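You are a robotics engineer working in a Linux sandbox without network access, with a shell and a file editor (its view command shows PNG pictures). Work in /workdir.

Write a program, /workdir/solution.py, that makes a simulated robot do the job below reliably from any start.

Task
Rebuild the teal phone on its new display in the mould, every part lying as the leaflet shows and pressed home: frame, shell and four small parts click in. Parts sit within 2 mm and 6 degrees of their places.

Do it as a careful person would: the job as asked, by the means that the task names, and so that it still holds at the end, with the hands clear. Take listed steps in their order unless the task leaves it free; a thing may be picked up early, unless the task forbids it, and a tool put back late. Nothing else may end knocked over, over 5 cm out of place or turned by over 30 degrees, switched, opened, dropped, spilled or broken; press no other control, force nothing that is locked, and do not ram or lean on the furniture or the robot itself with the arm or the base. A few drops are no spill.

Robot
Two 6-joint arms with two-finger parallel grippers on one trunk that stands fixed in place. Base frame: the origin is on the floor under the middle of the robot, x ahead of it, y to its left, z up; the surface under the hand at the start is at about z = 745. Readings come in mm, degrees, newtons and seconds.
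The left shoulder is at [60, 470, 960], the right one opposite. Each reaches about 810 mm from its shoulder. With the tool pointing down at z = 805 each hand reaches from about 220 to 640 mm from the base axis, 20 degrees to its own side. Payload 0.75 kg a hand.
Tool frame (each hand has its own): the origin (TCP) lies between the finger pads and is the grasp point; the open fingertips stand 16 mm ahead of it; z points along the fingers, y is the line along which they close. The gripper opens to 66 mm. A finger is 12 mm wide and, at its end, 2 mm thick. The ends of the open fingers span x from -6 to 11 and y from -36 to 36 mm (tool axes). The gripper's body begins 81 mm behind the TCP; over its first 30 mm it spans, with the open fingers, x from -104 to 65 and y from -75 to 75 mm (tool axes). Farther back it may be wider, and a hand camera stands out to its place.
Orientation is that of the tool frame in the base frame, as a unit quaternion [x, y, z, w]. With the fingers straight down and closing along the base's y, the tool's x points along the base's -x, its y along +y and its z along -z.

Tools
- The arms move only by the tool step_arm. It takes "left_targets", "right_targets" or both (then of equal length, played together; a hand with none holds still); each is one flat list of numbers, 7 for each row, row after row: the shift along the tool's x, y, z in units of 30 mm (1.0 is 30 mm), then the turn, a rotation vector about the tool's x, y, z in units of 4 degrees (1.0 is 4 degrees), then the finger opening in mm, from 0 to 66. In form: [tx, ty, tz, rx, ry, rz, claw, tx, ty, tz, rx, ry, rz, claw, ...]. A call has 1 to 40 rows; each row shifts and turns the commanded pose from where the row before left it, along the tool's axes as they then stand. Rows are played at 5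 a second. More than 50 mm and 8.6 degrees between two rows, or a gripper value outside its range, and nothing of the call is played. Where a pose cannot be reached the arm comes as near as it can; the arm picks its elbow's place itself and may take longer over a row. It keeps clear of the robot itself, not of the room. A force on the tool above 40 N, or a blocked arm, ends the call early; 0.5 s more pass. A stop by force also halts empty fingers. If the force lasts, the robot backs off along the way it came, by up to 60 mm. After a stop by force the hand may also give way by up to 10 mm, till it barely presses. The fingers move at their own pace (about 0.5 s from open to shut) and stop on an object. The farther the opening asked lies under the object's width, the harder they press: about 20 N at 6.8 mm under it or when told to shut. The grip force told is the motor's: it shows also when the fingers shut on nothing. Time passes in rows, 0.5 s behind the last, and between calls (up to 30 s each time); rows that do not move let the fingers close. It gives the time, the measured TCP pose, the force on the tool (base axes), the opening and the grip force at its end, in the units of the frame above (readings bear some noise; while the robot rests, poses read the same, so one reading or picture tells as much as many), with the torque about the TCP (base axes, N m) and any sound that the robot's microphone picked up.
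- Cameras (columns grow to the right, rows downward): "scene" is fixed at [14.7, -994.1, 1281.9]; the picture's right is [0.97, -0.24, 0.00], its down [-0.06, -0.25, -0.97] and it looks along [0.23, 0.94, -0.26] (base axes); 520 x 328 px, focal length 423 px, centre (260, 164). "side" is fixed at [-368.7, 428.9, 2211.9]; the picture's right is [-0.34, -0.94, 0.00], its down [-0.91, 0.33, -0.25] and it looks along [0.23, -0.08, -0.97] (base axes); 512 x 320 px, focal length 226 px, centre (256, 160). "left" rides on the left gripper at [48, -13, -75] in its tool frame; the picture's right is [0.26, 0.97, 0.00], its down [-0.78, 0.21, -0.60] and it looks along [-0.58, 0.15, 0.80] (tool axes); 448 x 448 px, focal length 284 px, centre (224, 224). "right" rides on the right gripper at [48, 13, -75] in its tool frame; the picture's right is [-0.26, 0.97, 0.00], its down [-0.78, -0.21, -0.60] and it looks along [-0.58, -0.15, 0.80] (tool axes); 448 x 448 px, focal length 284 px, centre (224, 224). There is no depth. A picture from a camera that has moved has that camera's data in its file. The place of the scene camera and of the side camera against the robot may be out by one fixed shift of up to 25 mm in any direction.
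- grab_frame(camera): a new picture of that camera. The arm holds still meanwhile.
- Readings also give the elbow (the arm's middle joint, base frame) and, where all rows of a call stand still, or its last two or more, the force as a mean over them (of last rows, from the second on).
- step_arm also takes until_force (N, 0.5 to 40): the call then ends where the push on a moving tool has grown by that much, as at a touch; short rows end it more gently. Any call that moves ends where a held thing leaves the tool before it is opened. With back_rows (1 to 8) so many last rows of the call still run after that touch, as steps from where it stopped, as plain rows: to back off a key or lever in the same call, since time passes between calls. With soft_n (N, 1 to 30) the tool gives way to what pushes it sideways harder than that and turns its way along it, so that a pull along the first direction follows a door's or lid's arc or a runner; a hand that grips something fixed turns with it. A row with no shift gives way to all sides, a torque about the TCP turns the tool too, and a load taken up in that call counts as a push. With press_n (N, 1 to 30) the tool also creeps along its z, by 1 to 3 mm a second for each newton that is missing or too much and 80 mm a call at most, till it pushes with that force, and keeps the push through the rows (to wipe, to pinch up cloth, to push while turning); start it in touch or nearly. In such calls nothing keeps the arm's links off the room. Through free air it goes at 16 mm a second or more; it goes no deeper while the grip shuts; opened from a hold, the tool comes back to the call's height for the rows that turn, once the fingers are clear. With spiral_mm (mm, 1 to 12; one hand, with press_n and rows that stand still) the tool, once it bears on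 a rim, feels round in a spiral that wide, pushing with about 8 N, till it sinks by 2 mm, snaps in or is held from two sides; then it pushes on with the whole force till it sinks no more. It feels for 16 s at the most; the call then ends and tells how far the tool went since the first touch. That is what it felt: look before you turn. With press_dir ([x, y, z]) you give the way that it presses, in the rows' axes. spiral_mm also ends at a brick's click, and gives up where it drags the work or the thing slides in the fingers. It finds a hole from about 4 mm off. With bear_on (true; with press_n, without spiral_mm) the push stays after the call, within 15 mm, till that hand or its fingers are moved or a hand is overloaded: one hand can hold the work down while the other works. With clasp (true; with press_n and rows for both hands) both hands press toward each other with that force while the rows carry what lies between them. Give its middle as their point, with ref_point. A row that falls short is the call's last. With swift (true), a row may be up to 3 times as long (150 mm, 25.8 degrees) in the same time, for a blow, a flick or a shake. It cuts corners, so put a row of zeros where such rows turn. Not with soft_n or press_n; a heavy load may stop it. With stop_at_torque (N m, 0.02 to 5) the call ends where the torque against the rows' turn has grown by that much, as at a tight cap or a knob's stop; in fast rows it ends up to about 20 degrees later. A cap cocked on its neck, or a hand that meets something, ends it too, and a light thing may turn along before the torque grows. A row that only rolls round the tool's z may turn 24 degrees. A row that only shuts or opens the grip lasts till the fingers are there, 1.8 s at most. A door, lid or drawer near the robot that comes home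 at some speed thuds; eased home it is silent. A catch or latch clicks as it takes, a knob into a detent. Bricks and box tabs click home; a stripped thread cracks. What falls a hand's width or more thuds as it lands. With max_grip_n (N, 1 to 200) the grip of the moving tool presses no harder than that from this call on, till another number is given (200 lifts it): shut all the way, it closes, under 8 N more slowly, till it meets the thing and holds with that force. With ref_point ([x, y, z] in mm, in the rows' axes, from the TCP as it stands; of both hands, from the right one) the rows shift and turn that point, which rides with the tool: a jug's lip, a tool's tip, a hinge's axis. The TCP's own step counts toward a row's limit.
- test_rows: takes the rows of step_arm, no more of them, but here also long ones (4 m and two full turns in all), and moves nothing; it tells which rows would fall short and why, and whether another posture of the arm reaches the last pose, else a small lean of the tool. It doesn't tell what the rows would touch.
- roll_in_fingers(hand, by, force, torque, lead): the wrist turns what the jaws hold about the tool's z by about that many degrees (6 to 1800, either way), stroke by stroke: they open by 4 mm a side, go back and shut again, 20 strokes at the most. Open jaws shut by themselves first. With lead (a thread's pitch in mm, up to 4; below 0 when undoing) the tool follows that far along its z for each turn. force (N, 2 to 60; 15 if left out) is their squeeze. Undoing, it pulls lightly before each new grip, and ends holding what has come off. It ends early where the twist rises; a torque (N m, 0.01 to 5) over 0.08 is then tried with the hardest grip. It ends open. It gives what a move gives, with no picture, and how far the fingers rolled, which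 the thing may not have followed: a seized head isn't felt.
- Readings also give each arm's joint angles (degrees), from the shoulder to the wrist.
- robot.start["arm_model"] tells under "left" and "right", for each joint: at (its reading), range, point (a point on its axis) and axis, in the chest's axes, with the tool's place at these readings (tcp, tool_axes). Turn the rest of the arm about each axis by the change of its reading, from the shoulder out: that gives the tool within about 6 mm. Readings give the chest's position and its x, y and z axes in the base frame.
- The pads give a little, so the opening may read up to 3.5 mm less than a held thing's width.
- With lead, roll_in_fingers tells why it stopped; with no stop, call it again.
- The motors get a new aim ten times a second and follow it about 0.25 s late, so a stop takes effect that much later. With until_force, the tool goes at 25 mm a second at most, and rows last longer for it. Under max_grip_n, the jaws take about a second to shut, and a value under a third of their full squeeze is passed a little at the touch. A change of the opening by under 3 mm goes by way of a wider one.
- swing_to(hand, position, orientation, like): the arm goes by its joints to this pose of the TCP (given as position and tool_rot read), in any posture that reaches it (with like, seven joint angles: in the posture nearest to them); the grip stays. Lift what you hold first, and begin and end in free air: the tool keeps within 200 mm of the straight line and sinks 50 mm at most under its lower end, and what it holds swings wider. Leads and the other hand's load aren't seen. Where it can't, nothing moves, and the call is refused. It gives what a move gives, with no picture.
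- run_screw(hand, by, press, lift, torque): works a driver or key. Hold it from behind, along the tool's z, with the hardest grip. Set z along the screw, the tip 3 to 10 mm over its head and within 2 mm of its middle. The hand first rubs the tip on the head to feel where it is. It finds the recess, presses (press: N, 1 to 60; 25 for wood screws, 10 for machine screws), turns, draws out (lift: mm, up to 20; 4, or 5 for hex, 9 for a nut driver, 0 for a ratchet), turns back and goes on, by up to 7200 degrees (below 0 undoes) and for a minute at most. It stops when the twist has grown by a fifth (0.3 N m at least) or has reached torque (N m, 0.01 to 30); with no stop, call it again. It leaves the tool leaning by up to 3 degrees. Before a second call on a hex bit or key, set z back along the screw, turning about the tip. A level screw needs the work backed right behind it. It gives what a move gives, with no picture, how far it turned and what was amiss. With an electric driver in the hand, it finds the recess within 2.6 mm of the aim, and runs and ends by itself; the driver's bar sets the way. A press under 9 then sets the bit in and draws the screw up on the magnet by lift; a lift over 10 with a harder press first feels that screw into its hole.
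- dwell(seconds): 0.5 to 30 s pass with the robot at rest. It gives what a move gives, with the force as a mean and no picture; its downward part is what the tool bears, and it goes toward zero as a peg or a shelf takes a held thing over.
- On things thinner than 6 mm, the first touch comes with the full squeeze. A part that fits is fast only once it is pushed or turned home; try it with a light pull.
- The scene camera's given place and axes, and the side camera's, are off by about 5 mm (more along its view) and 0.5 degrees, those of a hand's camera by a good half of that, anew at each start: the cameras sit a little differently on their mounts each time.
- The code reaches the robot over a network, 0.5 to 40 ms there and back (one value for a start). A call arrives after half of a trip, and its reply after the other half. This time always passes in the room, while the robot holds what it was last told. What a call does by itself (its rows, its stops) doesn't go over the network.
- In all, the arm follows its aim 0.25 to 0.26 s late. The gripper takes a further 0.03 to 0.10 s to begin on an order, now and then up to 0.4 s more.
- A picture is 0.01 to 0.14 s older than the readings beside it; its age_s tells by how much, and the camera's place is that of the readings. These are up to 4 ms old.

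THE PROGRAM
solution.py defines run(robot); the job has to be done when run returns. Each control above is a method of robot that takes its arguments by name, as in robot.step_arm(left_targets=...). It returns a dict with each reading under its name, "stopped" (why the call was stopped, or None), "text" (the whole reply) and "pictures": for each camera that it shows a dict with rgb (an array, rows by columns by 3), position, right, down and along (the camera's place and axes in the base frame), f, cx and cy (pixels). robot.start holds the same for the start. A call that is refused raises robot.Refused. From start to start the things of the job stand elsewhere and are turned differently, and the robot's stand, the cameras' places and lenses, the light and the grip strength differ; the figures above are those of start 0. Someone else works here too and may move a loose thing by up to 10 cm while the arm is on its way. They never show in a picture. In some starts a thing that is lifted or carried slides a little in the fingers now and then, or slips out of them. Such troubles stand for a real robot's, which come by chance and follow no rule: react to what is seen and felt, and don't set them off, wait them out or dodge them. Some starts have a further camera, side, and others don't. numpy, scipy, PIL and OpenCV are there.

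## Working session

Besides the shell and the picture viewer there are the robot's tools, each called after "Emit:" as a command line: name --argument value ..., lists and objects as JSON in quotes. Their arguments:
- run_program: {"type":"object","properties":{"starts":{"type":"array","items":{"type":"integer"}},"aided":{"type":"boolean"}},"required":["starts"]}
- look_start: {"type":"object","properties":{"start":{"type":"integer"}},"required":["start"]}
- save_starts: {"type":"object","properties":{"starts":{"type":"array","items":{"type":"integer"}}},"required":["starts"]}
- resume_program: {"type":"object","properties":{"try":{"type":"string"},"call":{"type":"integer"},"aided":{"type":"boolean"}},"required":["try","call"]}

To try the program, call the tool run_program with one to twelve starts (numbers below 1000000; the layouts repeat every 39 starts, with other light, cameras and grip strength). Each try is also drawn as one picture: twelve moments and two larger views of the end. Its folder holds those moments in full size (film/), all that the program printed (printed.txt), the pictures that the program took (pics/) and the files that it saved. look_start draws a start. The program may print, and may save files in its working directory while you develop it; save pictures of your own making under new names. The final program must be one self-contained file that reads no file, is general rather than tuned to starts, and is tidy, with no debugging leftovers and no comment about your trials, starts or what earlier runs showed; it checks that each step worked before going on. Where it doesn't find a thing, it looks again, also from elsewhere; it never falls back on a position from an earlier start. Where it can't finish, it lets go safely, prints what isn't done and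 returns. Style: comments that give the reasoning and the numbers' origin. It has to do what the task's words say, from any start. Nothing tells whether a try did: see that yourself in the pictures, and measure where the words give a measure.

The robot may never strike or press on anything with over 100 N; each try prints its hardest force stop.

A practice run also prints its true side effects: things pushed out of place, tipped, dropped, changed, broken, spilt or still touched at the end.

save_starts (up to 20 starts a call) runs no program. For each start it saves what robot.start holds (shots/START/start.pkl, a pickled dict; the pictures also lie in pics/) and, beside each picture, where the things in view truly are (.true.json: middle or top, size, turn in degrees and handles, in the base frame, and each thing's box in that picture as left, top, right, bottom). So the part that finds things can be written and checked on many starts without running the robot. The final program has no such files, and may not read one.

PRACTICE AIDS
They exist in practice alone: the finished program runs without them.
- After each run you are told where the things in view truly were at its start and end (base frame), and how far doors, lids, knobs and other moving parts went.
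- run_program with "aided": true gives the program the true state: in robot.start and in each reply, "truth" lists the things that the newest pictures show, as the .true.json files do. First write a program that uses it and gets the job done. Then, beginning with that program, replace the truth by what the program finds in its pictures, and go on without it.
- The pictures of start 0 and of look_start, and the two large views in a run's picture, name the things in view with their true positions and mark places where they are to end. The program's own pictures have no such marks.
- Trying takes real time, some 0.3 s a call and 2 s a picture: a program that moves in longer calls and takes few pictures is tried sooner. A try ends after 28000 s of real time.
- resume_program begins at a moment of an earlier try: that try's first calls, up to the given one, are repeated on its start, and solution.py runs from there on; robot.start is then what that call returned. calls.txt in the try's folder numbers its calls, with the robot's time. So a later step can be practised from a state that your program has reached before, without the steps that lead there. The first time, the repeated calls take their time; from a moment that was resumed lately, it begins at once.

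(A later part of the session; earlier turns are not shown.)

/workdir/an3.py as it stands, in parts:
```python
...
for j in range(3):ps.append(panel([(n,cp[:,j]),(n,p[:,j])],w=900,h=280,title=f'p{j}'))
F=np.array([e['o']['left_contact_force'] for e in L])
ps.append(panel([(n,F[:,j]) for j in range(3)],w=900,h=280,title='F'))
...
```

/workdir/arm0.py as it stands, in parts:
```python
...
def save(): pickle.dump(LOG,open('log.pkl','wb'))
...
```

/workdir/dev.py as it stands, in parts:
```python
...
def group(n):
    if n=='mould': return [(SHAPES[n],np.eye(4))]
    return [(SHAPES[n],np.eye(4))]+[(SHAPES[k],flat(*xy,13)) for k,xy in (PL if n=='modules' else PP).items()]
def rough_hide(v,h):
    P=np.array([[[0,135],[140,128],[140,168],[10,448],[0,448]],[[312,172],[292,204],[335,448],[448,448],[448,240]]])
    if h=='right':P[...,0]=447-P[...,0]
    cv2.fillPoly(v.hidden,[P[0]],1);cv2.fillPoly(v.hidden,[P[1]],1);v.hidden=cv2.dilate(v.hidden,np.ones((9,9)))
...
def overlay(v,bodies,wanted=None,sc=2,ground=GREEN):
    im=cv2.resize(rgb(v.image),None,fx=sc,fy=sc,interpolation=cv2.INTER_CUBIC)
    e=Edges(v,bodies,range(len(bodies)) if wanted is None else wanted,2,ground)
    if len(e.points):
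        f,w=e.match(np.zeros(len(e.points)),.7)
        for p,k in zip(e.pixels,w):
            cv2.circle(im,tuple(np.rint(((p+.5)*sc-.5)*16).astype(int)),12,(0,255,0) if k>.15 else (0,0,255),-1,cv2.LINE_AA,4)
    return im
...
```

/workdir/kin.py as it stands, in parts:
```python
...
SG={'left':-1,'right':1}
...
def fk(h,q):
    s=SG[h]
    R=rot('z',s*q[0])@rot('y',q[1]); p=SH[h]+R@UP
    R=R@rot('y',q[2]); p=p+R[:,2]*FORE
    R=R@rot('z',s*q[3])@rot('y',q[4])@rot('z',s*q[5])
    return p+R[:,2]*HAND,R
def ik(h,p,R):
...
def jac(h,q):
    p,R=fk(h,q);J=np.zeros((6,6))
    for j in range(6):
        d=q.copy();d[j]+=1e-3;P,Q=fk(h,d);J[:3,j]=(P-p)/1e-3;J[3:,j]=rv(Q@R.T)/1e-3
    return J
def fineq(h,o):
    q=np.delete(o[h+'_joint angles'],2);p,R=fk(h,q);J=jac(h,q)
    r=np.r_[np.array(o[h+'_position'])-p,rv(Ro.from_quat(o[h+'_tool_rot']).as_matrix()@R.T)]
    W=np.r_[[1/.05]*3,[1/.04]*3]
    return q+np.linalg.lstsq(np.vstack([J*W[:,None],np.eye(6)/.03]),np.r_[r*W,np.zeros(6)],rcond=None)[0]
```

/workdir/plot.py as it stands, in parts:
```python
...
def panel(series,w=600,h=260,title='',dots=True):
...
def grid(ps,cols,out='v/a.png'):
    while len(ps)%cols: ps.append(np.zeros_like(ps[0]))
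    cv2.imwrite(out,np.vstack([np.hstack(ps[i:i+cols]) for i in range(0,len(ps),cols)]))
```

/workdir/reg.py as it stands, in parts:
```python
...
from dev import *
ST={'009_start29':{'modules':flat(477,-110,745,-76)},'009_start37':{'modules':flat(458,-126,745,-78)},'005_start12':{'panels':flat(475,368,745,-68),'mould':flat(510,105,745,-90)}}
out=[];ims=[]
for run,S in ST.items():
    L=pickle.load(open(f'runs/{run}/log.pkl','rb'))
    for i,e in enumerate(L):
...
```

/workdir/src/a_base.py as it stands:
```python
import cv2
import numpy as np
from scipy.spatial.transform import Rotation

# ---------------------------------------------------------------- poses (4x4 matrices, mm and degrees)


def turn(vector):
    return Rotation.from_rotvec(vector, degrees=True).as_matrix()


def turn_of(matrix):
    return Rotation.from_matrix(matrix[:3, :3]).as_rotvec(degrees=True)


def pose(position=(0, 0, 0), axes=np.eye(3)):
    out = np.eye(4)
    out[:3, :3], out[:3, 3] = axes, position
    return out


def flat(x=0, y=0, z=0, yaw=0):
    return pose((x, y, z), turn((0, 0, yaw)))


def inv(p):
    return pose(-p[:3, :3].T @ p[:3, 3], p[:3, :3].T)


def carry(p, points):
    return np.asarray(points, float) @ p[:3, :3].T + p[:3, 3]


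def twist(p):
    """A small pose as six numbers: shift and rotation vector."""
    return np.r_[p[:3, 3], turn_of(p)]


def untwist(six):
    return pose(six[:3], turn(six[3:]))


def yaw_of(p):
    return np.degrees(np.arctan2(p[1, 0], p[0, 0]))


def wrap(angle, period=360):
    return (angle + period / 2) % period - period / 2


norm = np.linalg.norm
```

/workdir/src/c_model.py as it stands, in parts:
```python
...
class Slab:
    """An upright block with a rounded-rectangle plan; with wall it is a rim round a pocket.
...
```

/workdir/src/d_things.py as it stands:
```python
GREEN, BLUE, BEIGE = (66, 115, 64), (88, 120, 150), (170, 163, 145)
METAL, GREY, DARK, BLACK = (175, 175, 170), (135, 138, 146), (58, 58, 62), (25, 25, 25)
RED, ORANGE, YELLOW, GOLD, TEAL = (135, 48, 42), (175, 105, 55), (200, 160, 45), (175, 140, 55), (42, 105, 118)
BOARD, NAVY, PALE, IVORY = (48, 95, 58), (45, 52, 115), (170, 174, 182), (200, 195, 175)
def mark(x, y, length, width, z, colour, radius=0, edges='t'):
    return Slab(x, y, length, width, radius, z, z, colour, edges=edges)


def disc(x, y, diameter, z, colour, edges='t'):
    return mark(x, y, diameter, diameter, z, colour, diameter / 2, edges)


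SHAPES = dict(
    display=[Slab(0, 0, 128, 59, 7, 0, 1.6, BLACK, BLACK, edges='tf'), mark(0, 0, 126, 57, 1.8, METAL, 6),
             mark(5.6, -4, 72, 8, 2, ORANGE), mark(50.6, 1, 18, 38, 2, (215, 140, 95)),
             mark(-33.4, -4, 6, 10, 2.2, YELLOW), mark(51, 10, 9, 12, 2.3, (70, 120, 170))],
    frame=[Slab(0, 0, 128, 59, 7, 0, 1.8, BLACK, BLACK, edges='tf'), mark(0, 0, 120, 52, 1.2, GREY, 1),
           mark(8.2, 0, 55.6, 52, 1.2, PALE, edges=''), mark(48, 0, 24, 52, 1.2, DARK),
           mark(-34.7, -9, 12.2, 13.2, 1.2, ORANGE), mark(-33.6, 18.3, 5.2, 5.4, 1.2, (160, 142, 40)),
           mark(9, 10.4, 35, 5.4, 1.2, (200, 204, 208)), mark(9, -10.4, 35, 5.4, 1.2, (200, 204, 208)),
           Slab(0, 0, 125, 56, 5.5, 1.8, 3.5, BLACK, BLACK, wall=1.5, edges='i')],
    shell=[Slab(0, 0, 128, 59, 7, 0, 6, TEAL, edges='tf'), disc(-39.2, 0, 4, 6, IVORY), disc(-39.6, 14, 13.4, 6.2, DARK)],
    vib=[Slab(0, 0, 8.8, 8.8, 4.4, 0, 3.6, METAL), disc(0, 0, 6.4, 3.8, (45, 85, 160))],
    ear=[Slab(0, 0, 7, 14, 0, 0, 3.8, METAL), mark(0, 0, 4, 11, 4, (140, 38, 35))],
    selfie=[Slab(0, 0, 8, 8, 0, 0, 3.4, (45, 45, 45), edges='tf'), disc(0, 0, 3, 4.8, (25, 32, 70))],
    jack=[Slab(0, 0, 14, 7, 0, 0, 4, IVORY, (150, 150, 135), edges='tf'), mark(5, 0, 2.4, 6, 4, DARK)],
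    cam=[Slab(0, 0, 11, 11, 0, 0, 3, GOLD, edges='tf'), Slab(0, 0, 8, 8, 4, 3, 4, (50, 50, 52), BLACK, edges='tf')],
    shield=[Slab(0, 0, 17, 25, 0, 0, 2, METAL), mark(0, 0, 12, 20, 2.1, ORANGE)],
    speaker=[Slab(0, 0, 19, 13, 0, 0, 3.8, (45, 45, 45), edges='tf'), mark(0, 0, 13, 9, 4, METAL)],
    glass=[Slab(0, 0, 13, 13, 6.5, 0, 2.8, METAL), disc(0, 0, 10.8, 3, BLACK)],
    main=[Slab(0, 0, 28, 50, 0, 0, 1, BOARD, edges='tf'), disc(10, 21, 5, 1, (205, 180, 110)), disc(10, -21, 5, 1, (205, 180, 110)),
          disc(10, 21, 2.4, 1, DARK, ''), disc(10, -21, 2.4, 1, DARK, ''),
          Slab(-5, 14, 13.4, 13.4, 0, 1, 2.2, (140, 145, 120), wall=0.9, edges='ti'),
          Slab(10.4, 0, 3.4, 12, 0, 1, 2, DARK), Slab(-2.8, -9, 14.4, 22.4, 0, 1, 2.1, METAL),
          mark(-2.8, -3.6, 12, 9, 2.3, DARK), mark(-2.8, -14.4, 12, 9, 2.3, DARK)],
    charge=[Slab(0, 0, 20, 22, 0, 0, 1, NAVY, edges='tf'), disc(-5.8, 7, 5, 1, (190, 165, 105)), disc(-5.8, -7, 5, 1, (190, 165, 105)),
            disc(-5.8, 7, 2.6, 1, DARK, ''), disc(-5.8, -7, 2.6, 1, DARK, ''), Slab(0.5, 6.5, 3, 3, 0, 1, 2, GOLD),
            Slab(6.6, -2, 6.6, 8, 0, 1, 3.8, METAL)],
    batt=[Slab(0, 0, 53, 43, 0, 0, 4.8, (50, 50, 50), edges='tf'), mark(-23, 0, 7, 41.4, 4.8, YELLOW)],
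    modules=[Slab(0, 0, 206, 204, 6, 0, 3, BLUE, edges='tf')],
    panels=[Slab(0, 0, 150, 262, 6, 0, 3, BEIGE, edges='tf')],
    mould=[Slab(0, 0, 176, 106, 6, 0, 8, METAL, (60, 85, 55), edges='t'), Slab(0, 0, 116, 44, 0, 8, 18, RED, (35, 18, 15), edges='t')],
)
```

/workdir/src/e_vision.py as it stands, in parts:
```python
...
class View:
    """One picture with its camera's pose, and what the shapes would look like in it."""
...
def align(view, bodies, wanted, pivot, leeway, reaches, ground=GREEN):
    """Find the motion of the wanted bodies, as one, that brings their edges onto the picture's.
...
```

View /workdir/v/a.png

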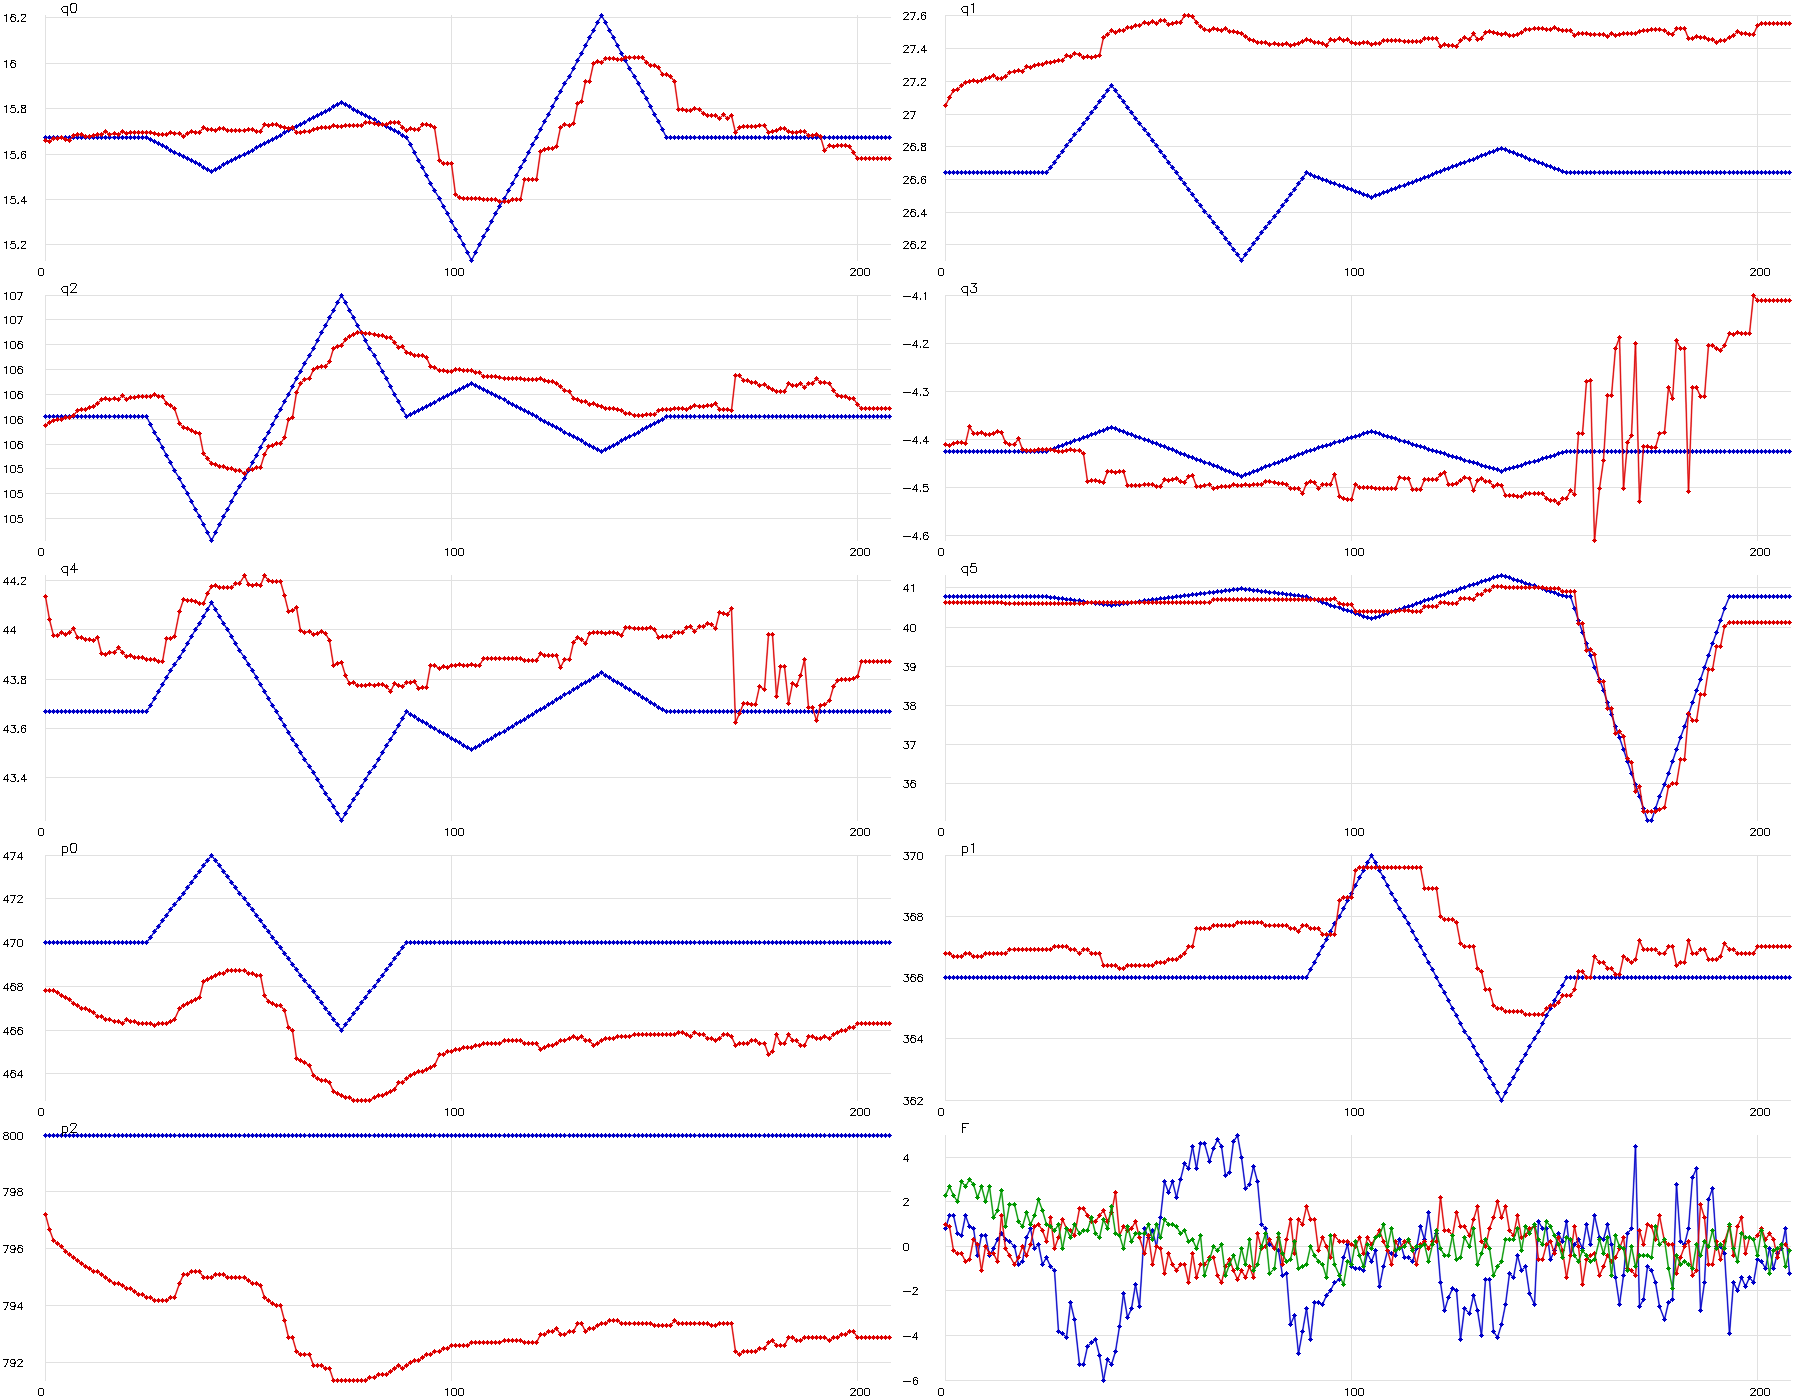

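```bash
cd /workdir && python3 - <<'E'
import re
s=open('src/d_things.py').read()
head=s[:s.index('SHAPES = dict(')]
open('src/d_things.py','w').write(head+'''SHAPES = dict(
    display=[Slab(0, 0, 127.4, 58.7, 6.8, 0, 1.7, BLACK, BLACK, edges='tf'), mark(0, 0, 125.1, 56.1, 1.7, METAL, 5.5),
             mark(6, -4, 72.4, 8, 1.7, ORANGE), mark(51, 1, 18, 38.2, 1.7, (215, 140, 95)),
             mark(-33.2, -4, 6, 10.1, 1.7, YELLOW), mark(51.5, 10, 9, 12.1, 1.7, (70, 120, 170))],
    frame=[Slab(0, 0, 128.2, 59.2, 7, 0, 0.7, BLACK, BLACK, edges='tf'), mark(0, 0, 120.1, 52, 0.7, GREY, 1),
           mark(8.2, 0, 55.6, 52, 0.7, PALE, edges=''), mark(48.2, 0, 24.6, 52.4, 0.7, DARK),
           mark(-34.9, -9.1, 12, 13.1, 0.7, ORANGE), mark(-33.7, 18.3, 4.9, 5.2, 0.7, (160, 142, 40)),
           mark(8.4, 10.4, 36, 5.3, 0.7, (200, 204, 208)), mark(8.4, -10.4, 36, 5.3, 0.7, (200, 204, 208)),
           Slab(0, 0, 125.3, 55.7, 5, 0.7, 1.8, BLACK, BLACK, wall=1.6, edges='i')],
    shell=[Slab(0, 0, 128.3, 59.4, 7.3, 0, 5.6, TEAL, edges='tf'), disc(-39.6, 0.2, 4.1, 5.6, IVORY),
           disc(-39.5, 14, 13.6, 6.7, DARK)],
    vib=[Slab(0, 0, 8.4, 8.4, 4.2, 0, 3.1, METAL), disc(0, 0, 6.3, 3.45, (45, 85, 160))],
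    ear=[Slab(0, 0, 6.5, 13.5, 0, 0, 3, METAL), mark(0, 0, 4, 11, 3.45, (140, 38, 35))],
    selfie=[Slab(0, 0, 8, 8, 0, 0, 2.9, (45, 45, 45), edges='tf'), disc(0, 0, 2.9, 5, (25, 32, 70))],
    jack=[Slab(0, 0, 13.7, 6.5, 0, 0, 4.1, IVORY, (150, 150, 135), edges='tf'), mark(5.4, 0, 2.4, 6.1, 4.1, DARK)],
    cam=[Slab(0, 0, 11, 11, 0, 0, 2.8, GOLD, edges='tf'),
         Slab(0, 0, 8.3, 8.3, 4.15, 2.8, 3.7, (50, 50, 52), BLACK, edges='tf')],
    shield=[Slab(0, 0, 17.3, 25.2, 0, 0, 1.8, METAL), mark(0, 0, 12, 20, 2.1, ORANGE)],
    speaker=[Slab(0, 0, 19, 13, 0, 0, 4, (45, 45, 45), edges='tf'), mark(0, 0, 12.9, 8.8, 4, METAL)],
    glass=[Slab(0, 0, 12.5, 12.5, 6.25, 0, 2.4, METAL), disc(0, 0, 10.8, 2.6, BLACK)],
    main=[Slab(0, 0, 28, 50, 0, 0, 0.7, BOARD, edges='tf'),
          disc(9.9, 21, 5.2, 0.7, (205, 180, 110)), disc(9.9, -21, 5.2, 0.7, (205, 180, 110)),
          disc(9.9, 21, 2.4, 0.7, DARK, ''), disc(9.9, -21, 2.4, 0.7, DARK, ''),
          Slab(-5.1, 14, 13.8, 13.8, 0, 0.7, 1.4, (140, 145, 120), wall=1.2, edges='ti'),
          Slab(10.1, 0, 3.2, 11.8, 0, 0.7, 2.2, DARK), Slab(-3.1, -9, 14.1, 22.2, 0, 0.7, 2, METAL),
          mark(-3.1, -3.6, 12.1, 9.3, 2.2, DARK), mark(-3.1, -14.2, 12.1, 9.6, 2.2, DARK)],
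    charge=[Slab(0, 0, 20, 22, 0, 0, 0.7, NAVY, edges='tf'),
            disc(-6, 7, 5.4, 0.7, (190, 165, 105)), disc(-6, -7, 5.4, 0.7, (190, 165, 105)),
            disc(-6, 7, 2.6, 0.7, DARK, ''), disc(-6, -7, 2.6, 0.7, DARK, ''),
            Slab(0.2, 6.7, 3.4, 3, 0, 0.7, 1.6, GOLD), Slab(6.4, -2, 6.6, 7.8, 0, 0.7, 3.2, METAL)],
    batt=[Slab(0, 0, 53, 43.1, 0, 0, 4.5, (50, 50, 50), edges='tf'), mark(-22.6, 0, 7.2, 41.3, 4.5, YELLOW)],
    modules=[Slab(0, 0, 206, 204, 6, 0, 4, BLUE, edges='tf')],
    panels=[Slab(0, 0, 150, 262, 6, 0, 4, BEIGE, edges='tf')],
    mould=[Slab(0, 0, 176, 106, 6, 0, 8.7, METAL, (60, 85, 55), edges='t'),
           Slab(0, 0, 116.4, 44, 0, 8.7, 17.2, RED, (35, 18, 15), edges='t')],
)
''')
E
cat > t1.py <<'E'
from dev import *
from plot import *
L=pickle.load(open('runs/010_start12/log.pkl','rb'))
P=flat(475,368,745,-68);G=group('panels');B=[(s,P@p) for s,p in G]
E=np.eye(4);out=[];n=0
for e in L:
    if 'qc' in e:n+=1
    if 'pic' not in e:continue
    v=View(e['pic']);rough_hide(v,'left');tip=pose(e['p']+e['R'][:,2]*16)
    v.camera=E@v.told
    m,sh,c,d=align(v,B,range(len(B)),tip,[8,8,8,4,4,4],[14,8,4,2] if not out else [4,2]);v.camera=inv(m)@v.camera;E=v.camera@inv(v.told)
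    out.append(np.r_[n,twist(inv(tip)@E@tip),sh,c,d,tip[:3,3]])
out=np.array(out);print(out[0])
grid([panel([(out[:,0],out[:,k+1])],w=600,h=250,title='true-read '+'x y z rx ry rz share'.split()[k]) for k in range(7)]+[panel([(out[:,0],out[:,-3+k])],w=600,h=250,title='read '+'xyz'[k]) for k in range(2)],3)
cv2.imwrite('v/b.png',overlay(v,B))
E
python3 t1.py
```

```text
[  2.    -2.77   0.86   3.05  -0.54   0.31   3.12   0.85 576.     0.03   0.06   0.04   0.06   0.04   0.03 468.89 367.4  780.75]
```

View /workdir/v/a.png

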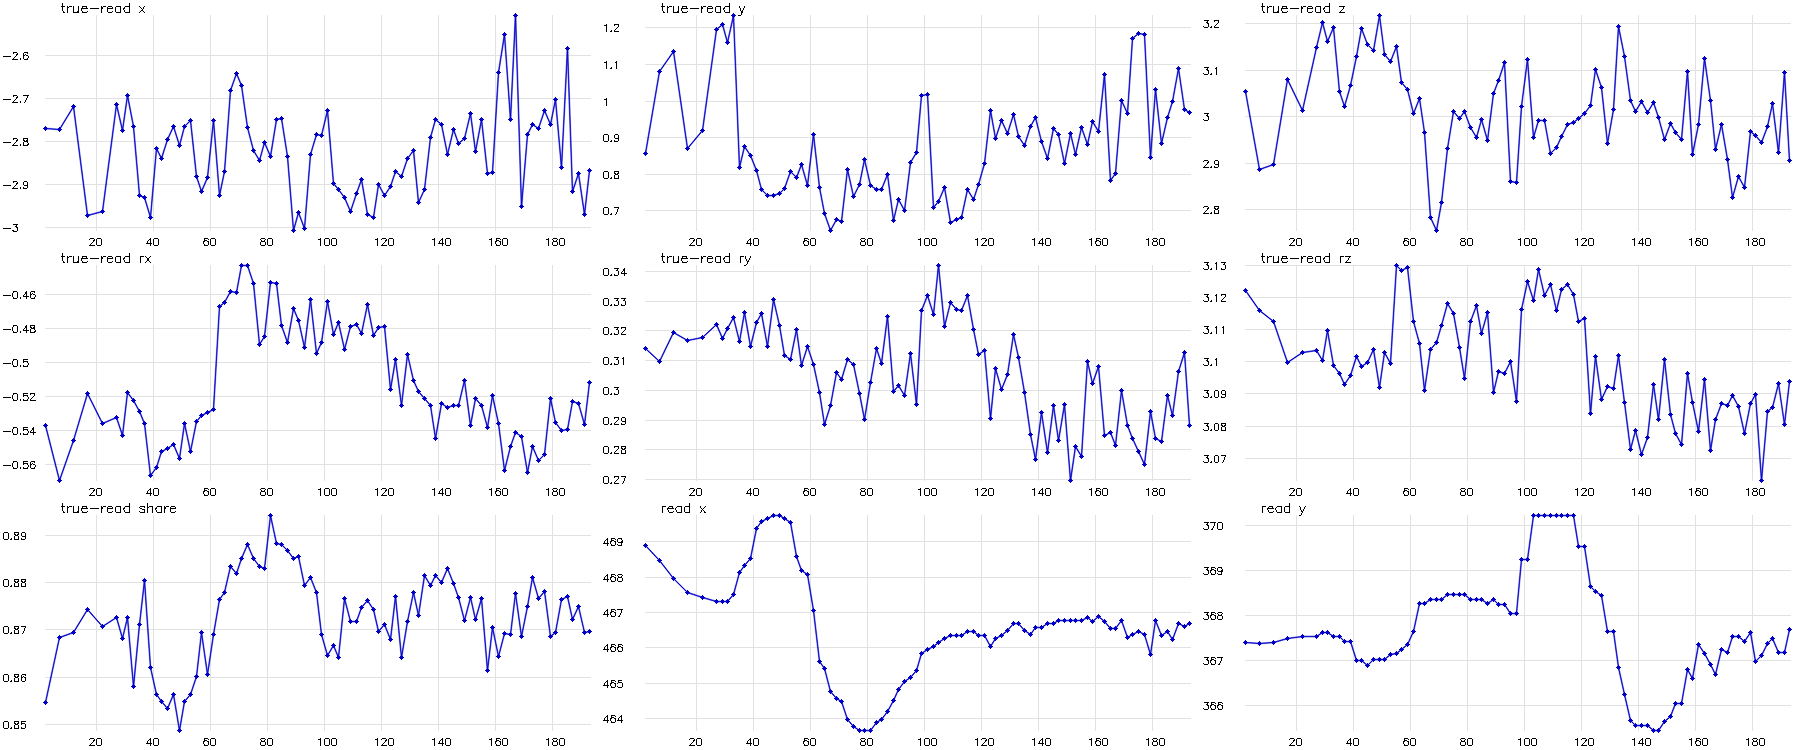

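View /workdir/v/b.png

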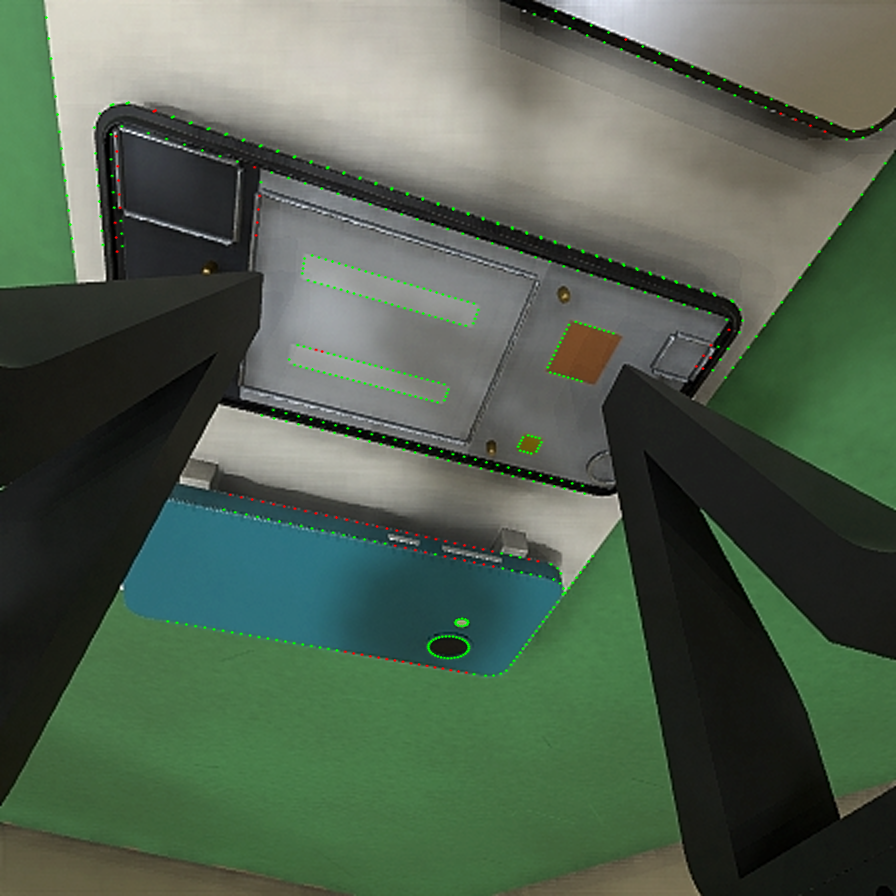

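```bash
cd /workdir && ls runs/007_start31; cat runs/007_start31/calls.txt | sed -n '1,3p;30,33p' | cut -c1-300; python3 - <<'E'
from kin import *;from plot import *
L=[e for e in pickle.load(open('runs/007_start31/log.pkl','rb')) if 'o' in e]
qc=np.array([ik('left',e['cp'],e['cR']) for e in L]);q=np.array([fineq('left',e['o']) for e in L])
n=np.arange(len(L));print(len(L))
grid([panel([(n,qc[:,j]),(n,q[:,j])],w=1800,h=230,title=f'q{j}') for j in range(6)],1)
E
```

```text
calls.txt
film
film.png
log.pkl
pics
printed.txt
solution.py
1 1.4 s swing_to
2 2.1 s step_arm
3 2.9 s step_arm
30 22.2 s step_arm
31 22.9 s step_arm
32 23.6 s step_arm
33 24.4 s step_arm
120
```

View /workdir/v/a.png

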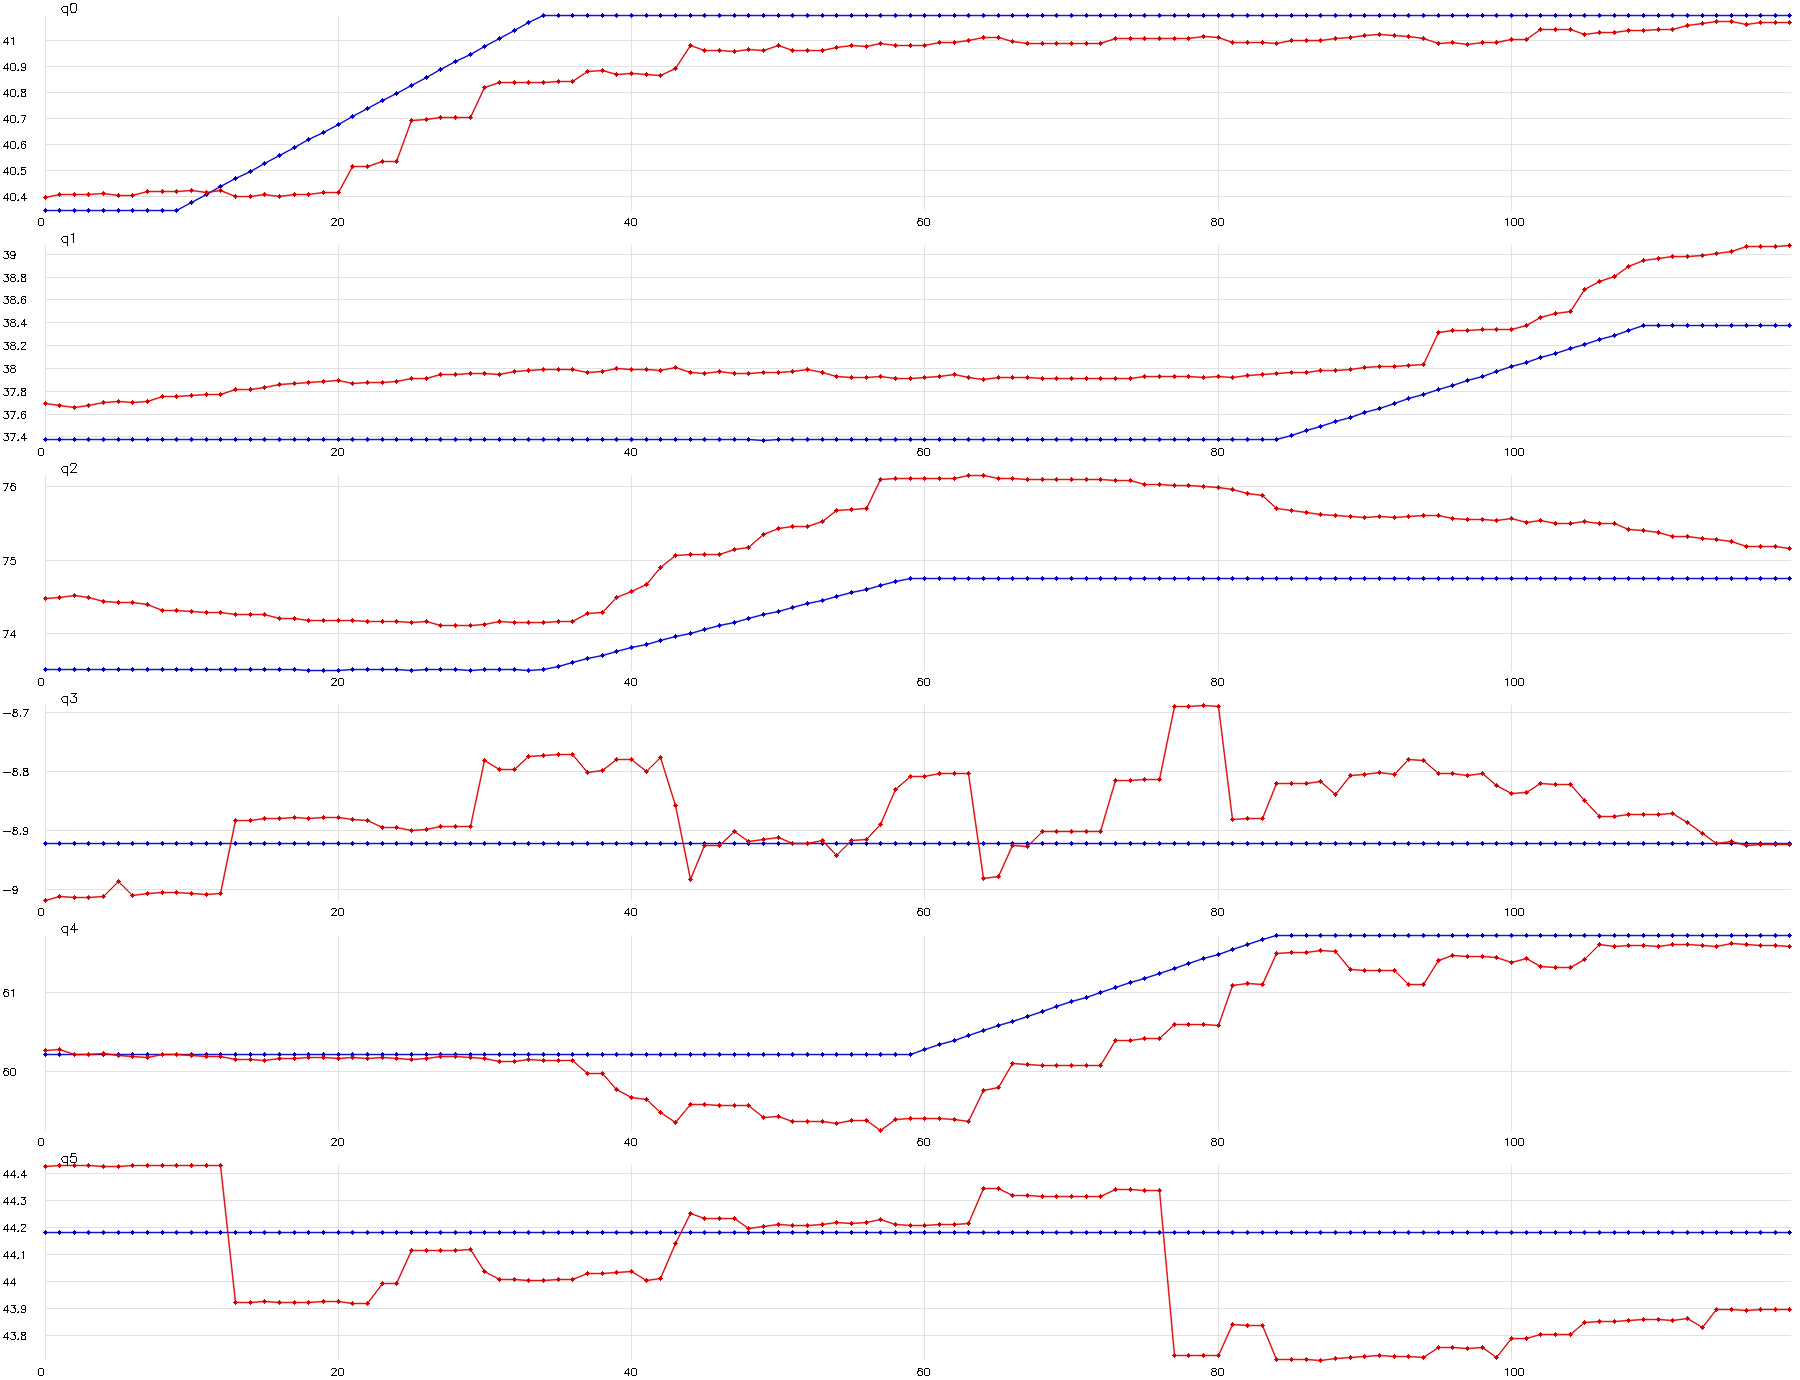

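```bash
cd /workdir && cat > an4.py <<'E'
from kin import *;from plot import *
np.set_printoptions(suppress=True,precision=2,linewidth=160)
D=[]
for run in ['010_start12','008_start31','009_start29','009_start37']:
    for e in pickle.load(open(f'runs/{run}/log.pkl','rb'))[3:]:
        if 'o' not in e:continue
        h=e['h'];o=e['o'];q=fineq(h,o);qc=ik(h,e['cp'],e['cR'])
        lag=(qc-q+180)%360-180
        if abs(lag).max()>4:continue
        J=jac(h,q);w=np.r_[o[h+'_contact_force'],o[h+'_torque']]
        tau=(J[:3].T@w[:3]/1000*57.3+J[3:].T@w[3:])
        p,R=fk(h,q);s=SG[h]
        lever=-J[2]*57.3/1000  # m: tcp lever for gravity
        D.append(np.r_[['010_start12','008_start31','009_start29','009_start37'].index(run),q,lag,tau,lever])
D=np.array(D);ps=[]
for j in range(6):
    ps.append(panel([(D[D[:,0]==r,7+j],D[D[:,0]==r,13+j],0) for r in range(4)],w=600,h=400,title=f'tau vs lag q{j}'))
    for r in (0,1):
        m=D[:,0]==r;a=np.polyfit(D[m,7+j],D[m,13+j],1);print(j,r,'kp',round(-a[0]*57.3),'centre',round(-a[1]/a[0],2),'res',np.std(D[m,13+j]-np.polyval(a,D[m,7+j])).round(2))
grid(ps,3)
np.save('v/D.npy',D)
E
python3 an4.py
```

```text
0 0 kp 22 centre -0.01 res 0.22
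0 1 kp 7 centre -0.15 res 0.26
1 0 kp 1 centre -1.43 res 0.46
1 1 kp 109 centre -1.15 res 0.52
2 0 kp 206 centre -0.13 res 0.5
2 1 kp 68 centre 0.02 res 0.75
3 0 kp -8 centre 0.0 res 0.08
3 1 kp -6 centre 0.06 res 0.09
4 0 kp -96 centre -0.31 res 0.29
4 1 kp 26 centre -0.26 res 0.39
5 0 kp 3 centre 0.07 res 0.03
5 1 kp 1 centre 0.31 res 0.03
```

View /workdir/v/a.png

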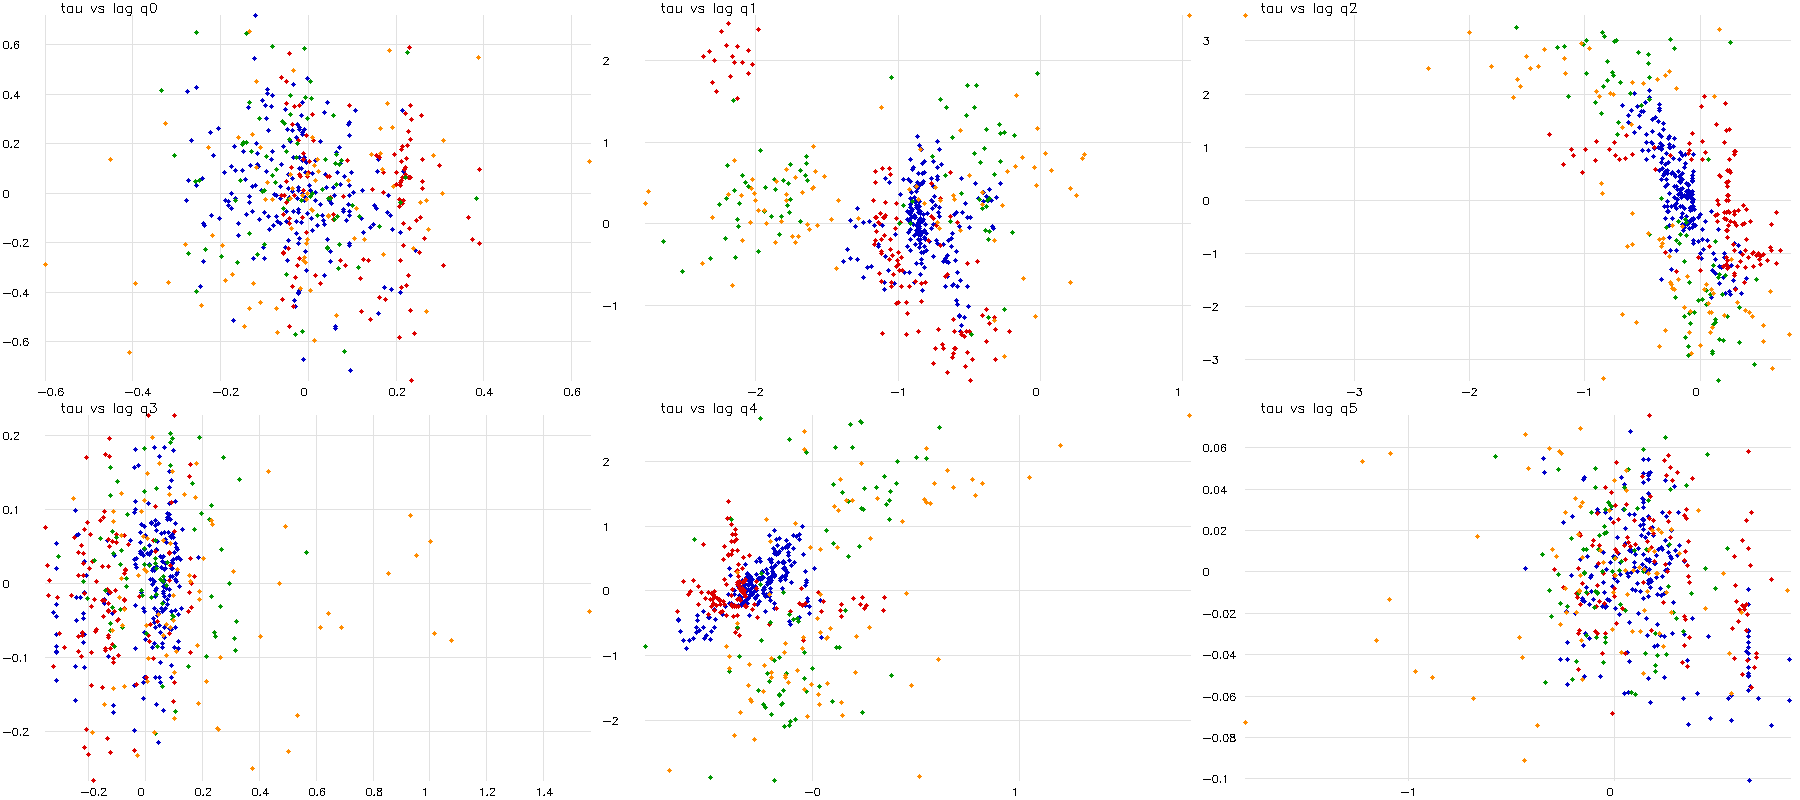

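```bash
cd /workdir && cat > src/b_arm.py <<'E'
# ---------------------------------------------------------------- the arms

# Link lengths and joint ranges as robot.start['arm_model'] gives them; all joints are counted as on the right arm.
UPPER_ARM, FOREARM, HAND = np.array([59.55, 0, 300]), 300, 199.7
LOWEST, HIGHEST = np.array([-175, -104, 2, -175, -105, -175]), np.array([175, 70, 178, 175, 126, 175])
# A joint stays put until its command leads by this much (degrees), and yields this much to a torque (N m a degree).
STICTION = np.array([0.15, 0.6, 0.4, 0.12, 0.2, 0.25])
STIFFNESS = np.array([1.5, 4.6, 3.9, 0.3, 0.8, 0.2])
DOWN = turn((0, 180, 0))


class Arm:
    def __init__(self, robot, side):
        self.robot, self.side = robot, side
        self.mirror = 1 if side == 'right' else -1
        self.shoulder = np.array(robot.start['chest position']) + (60, -470 * self.mirror, 0)
        self.grip, self.heard = 66, ''
        self.note(robot.start)
        self.command, self.slack = self.pose, np.zeros(6)

    def note(self, reply):
        name = self.side + '_'
        self.pose = pose(reply[name + 'position'], Rotation.from_quat(reply[name + 'tool_rot']).as_matrix())
        self.force, self.opening = np.array(reply[name + 'contact_force']), reply[name + 'opening']
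        self.stopped, self.reply = reply.get('stopped'), reply

    def joints(self, tool):
        """Joint angles for a tool pose, elbow up; None beyond the arm's stretch."""
        wrist = tool[:3, 3] - HAND * tool[:3, 2] - self.shoulder
        upper, crank = norm(UPPER_ARM), np.arctan2(UPPER_ARM[0], UPPER_ARM[2])
        cosine = (wrist @ wrist - upper ** 2 - FOREARM ** 2) / (2 * upper * FOREARM)
        if cosine > 1:
            return None
        bend = np.arccos(cosine)
        rise = np.arctan2(norm(wrist[:2]), wrist[2]) - np.arctan2(FOREARM * np.sin(bend), upper + FOREARM * cosine)
        waist, shoulder, elbow = np.degrees([np.arctan2(wrist[1], wrist[0]), rise - crank, bend + crank])
        forearm = turn((0, 0, waist)) @ turn((0, shoulder + elbow, 0))
        return np.r_[waist, shoulder, elbow, Rotation.from_matrix(forearm.T @ tool[:3, :3]).as_euler('ZYZ', degrees=True)]

    def spare(self, tool):
        """How far (mm) the wrist stays within the arm's stretch; negative too where a joint nears its end."""
        joints = self.joints(tool)
        stretch = norm(UPPER_ARM) + FOREARM - norm(tool[:3, 3] - HAND * tool[:3, 2] - self.shoulder)
        if joints is None:
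            return stretch
        return min(stretch, 4 * min((joints - LOWEST).min(), (HIGHEST - joints).min(), joints[4] - 8))

    def gearing(self, point):
        """How far each joint turns for a shift of the tool, and how far a point on the tool shifts for each joint."""
        start = self.joints(self.pose)
        rates = np.array([self.joints(flat(*point) @ untwist(0.01 * k) @ flat(*-point) @ self.pose) - start
                          for k in np.eye(6)]).T * 100
        return rates[:, :3], np.linalg.inv(rates)[:3]

    def lag(self):
        return wrap(self.joints(self.command) - self.joints(self.pose))

    def play(self, poses, **options):
        """Command these poses, a row each."""
        rows, before = [], self.joints(self.pose)
        for step in poses:
            rows += [*twist(inv(self.command) @ step) / (30, 30, 30, 4, 4, 4), self.grip]
            self.command = step
        self.note(self.robot.step_arm(**{self.side + '_targets': [float(x) for x in rows]}, **options))
        # slack is each joint's lag where it would rest unloaded; one that has just been dragged lags by its stiction more.
        moved, lag = wrap(self.joints(self.pose) - before), self.lag()
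        self.slack = np.clip(self.slack, lag - STICTION, lag + STICTION)
        self.slack += np.clip(np.abs(moved) / 0.06 - 1, 0, 1) * (lag - np.sign(moved) * STICTION - self.slack)

    def line(self, goal, pace=45):
        """Rows along a straight line from the present command, at most pace mm and 8 degrees each."""
        shift, swing = goal[:3, 3] - self.command[:3, 3], turn_of(goal @ inv(self.command))
        count = int(max(1, np.ceil(norm(shift) / pace), np.ceil(norm(swing) / 8)))
        return [pose(self.command[:3, 3] + shift * k / count, turn(swing * k / count) @ self.command[:3, :3])
                for k in range(1, count + 1)]

    def swing(self, goal):
        self.note(self.robot.swing_to(hand=self.side, position=goal[:3, 3].tolist(),
                                      orientation=Rotation.from_matrix(goal[:3, :3]).as_quat().tolist()))
        self.command = goal
        self.slack = self.lag()

    def nudge(self, point, shift, care=(1, 1, 1)):
        """Shift a point of the tool by a small amount, choosing the command that gets past the joints' stiction."""
        turns, shifts = self.gearing(point)
        lead = self.lag() - self.slack
        best = np.zeros(3)
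        for spread in (max(12, 1.5 * norm(shift)), 4, 1.2, 0.3):
            steps = best + spread * SCATTER
            leads = lead + steps @ turns.T
            held = np.clip(leads, -STICTION, STICTION)
            miss = ((leads - held) @ shifts.T - shift) * care
            # Joints left near their slack don't creep, and less rests on the stiction's exact size.
            cost = (miss ** 2).sum(1) + 0.02 * ((held / STICTION) ** 2).sum(1) + 0.002 * (steps ** 2).sum(1)
            best = steps[np.argmin(cost)]
        # The arm ignores changes of under 1 mm, so a short step is begun from 1.2 mm farther back.
        rows = [flat(*best) @ self.command]
        if norm(best) < 1.2:
            rows.insert(0, flat(*best * (1 - 2.4 / max(norm(best), 1e-6))) @ self.command)
        self.play(rows)


SCATTER = np.r_[np.zeros((1, 3)), np.random.default_rng(0).uniform(-1, 1, (3000, 3))]
E
cat > x1.py <<'E'
import pickle
LOG=[]
def run(robot):
    A=Arm(robot,'left');rng=np.random.default_rng(int(robot.start['left_position'][0]))
    for k,(x,y,yaw,lean) in enumerate([(510,150,0,-8),(510,60,0,-22),(510,60,90,0),(380,20,180,15),(510,100,180,22),(420,350,0,0)]):
        R=turn((0,0,yaw))@turn((0,lean,0))@DOWN
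        if yaw==90:R=turn((0,0,-90))@turn((0,-22,0))@DOWN
        T=pose((x,y,830),R)
        if k==0:A.swing(flat(0,0,60)@T)
        A.play(A.line(flat(0,0,60)@T))
        for rep in range(2):
            A.play(A.line(flat(0,0,30)@T))
            A.play(A.line(flat(0,0,14)@T,8))
            tip=lambda:carry(A.pose,(3,0,17))
            goal=carry(T,(3,0,17))+[*rng.uniform(-2,2,2),4]
            def step(tag,care=(1,1,1)):
                e=goal-tip();A.nudge(tip(),e,care)
                LOG.append(dict(k=k,tag=tag,e0=e,e=goal-tip(),lag=A.lag(),slack=A.slack.copy(),q=A.joints(A.pose),qc=A.joints(A.command)))
            for i in range(5):step(0,(1,1,.3))
            goal+=[*rng.uniform(-1,1,2),0]
            for i in range(5):step(1,(1,1,.3))
            for i in range(4):
                goal[2]-=1;step(2)
            for i in range(3):step(3)
    pickle.dump(LOG,open('log.pkl','wb'))
E
cat src/a_base.py src/b_arm.py x1.py > solution.py
cat > an5.py <<'E'
import pickle,sys;from plot import *
ps=[]
for r in sys.argv[1:]:
    L=pickle.load(open(f'runs/{r}/log.pkl','rb'));n=np.arange(len(L));e=np.clip([l['e'] for l in L],-2,2)
    ps.append(panel([(n,e[:,j]) for j in range(3)],w=1800,h=300,title=r))
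    E=np.array([l['e'] for l in L]).reshape(-1,17,3)
    print(r,'xy',np.median(np.linalg.norm(E[...,:2],axis=2),0).round(2),'\n z',np.median(abs(E[...,2]),0).round(2))
q=np.array([l['q'] for l in L]);lag=np.array([l['lag'] for l in L]);sl=np.array([l['slack'] for l in L])
for j in (0,1,2,4):ps.append(panel([(n,lag[:,j]),(n,sl[:,j]),(n[1:],np.clip(np.diff(q[:,j]),-.4,.4))],w=1800,h=230,title=f'lag slack dq {j}'))
cv2.imwrite('v/a.png',np.vstack(ps))
E
```

```text
(no output)
```

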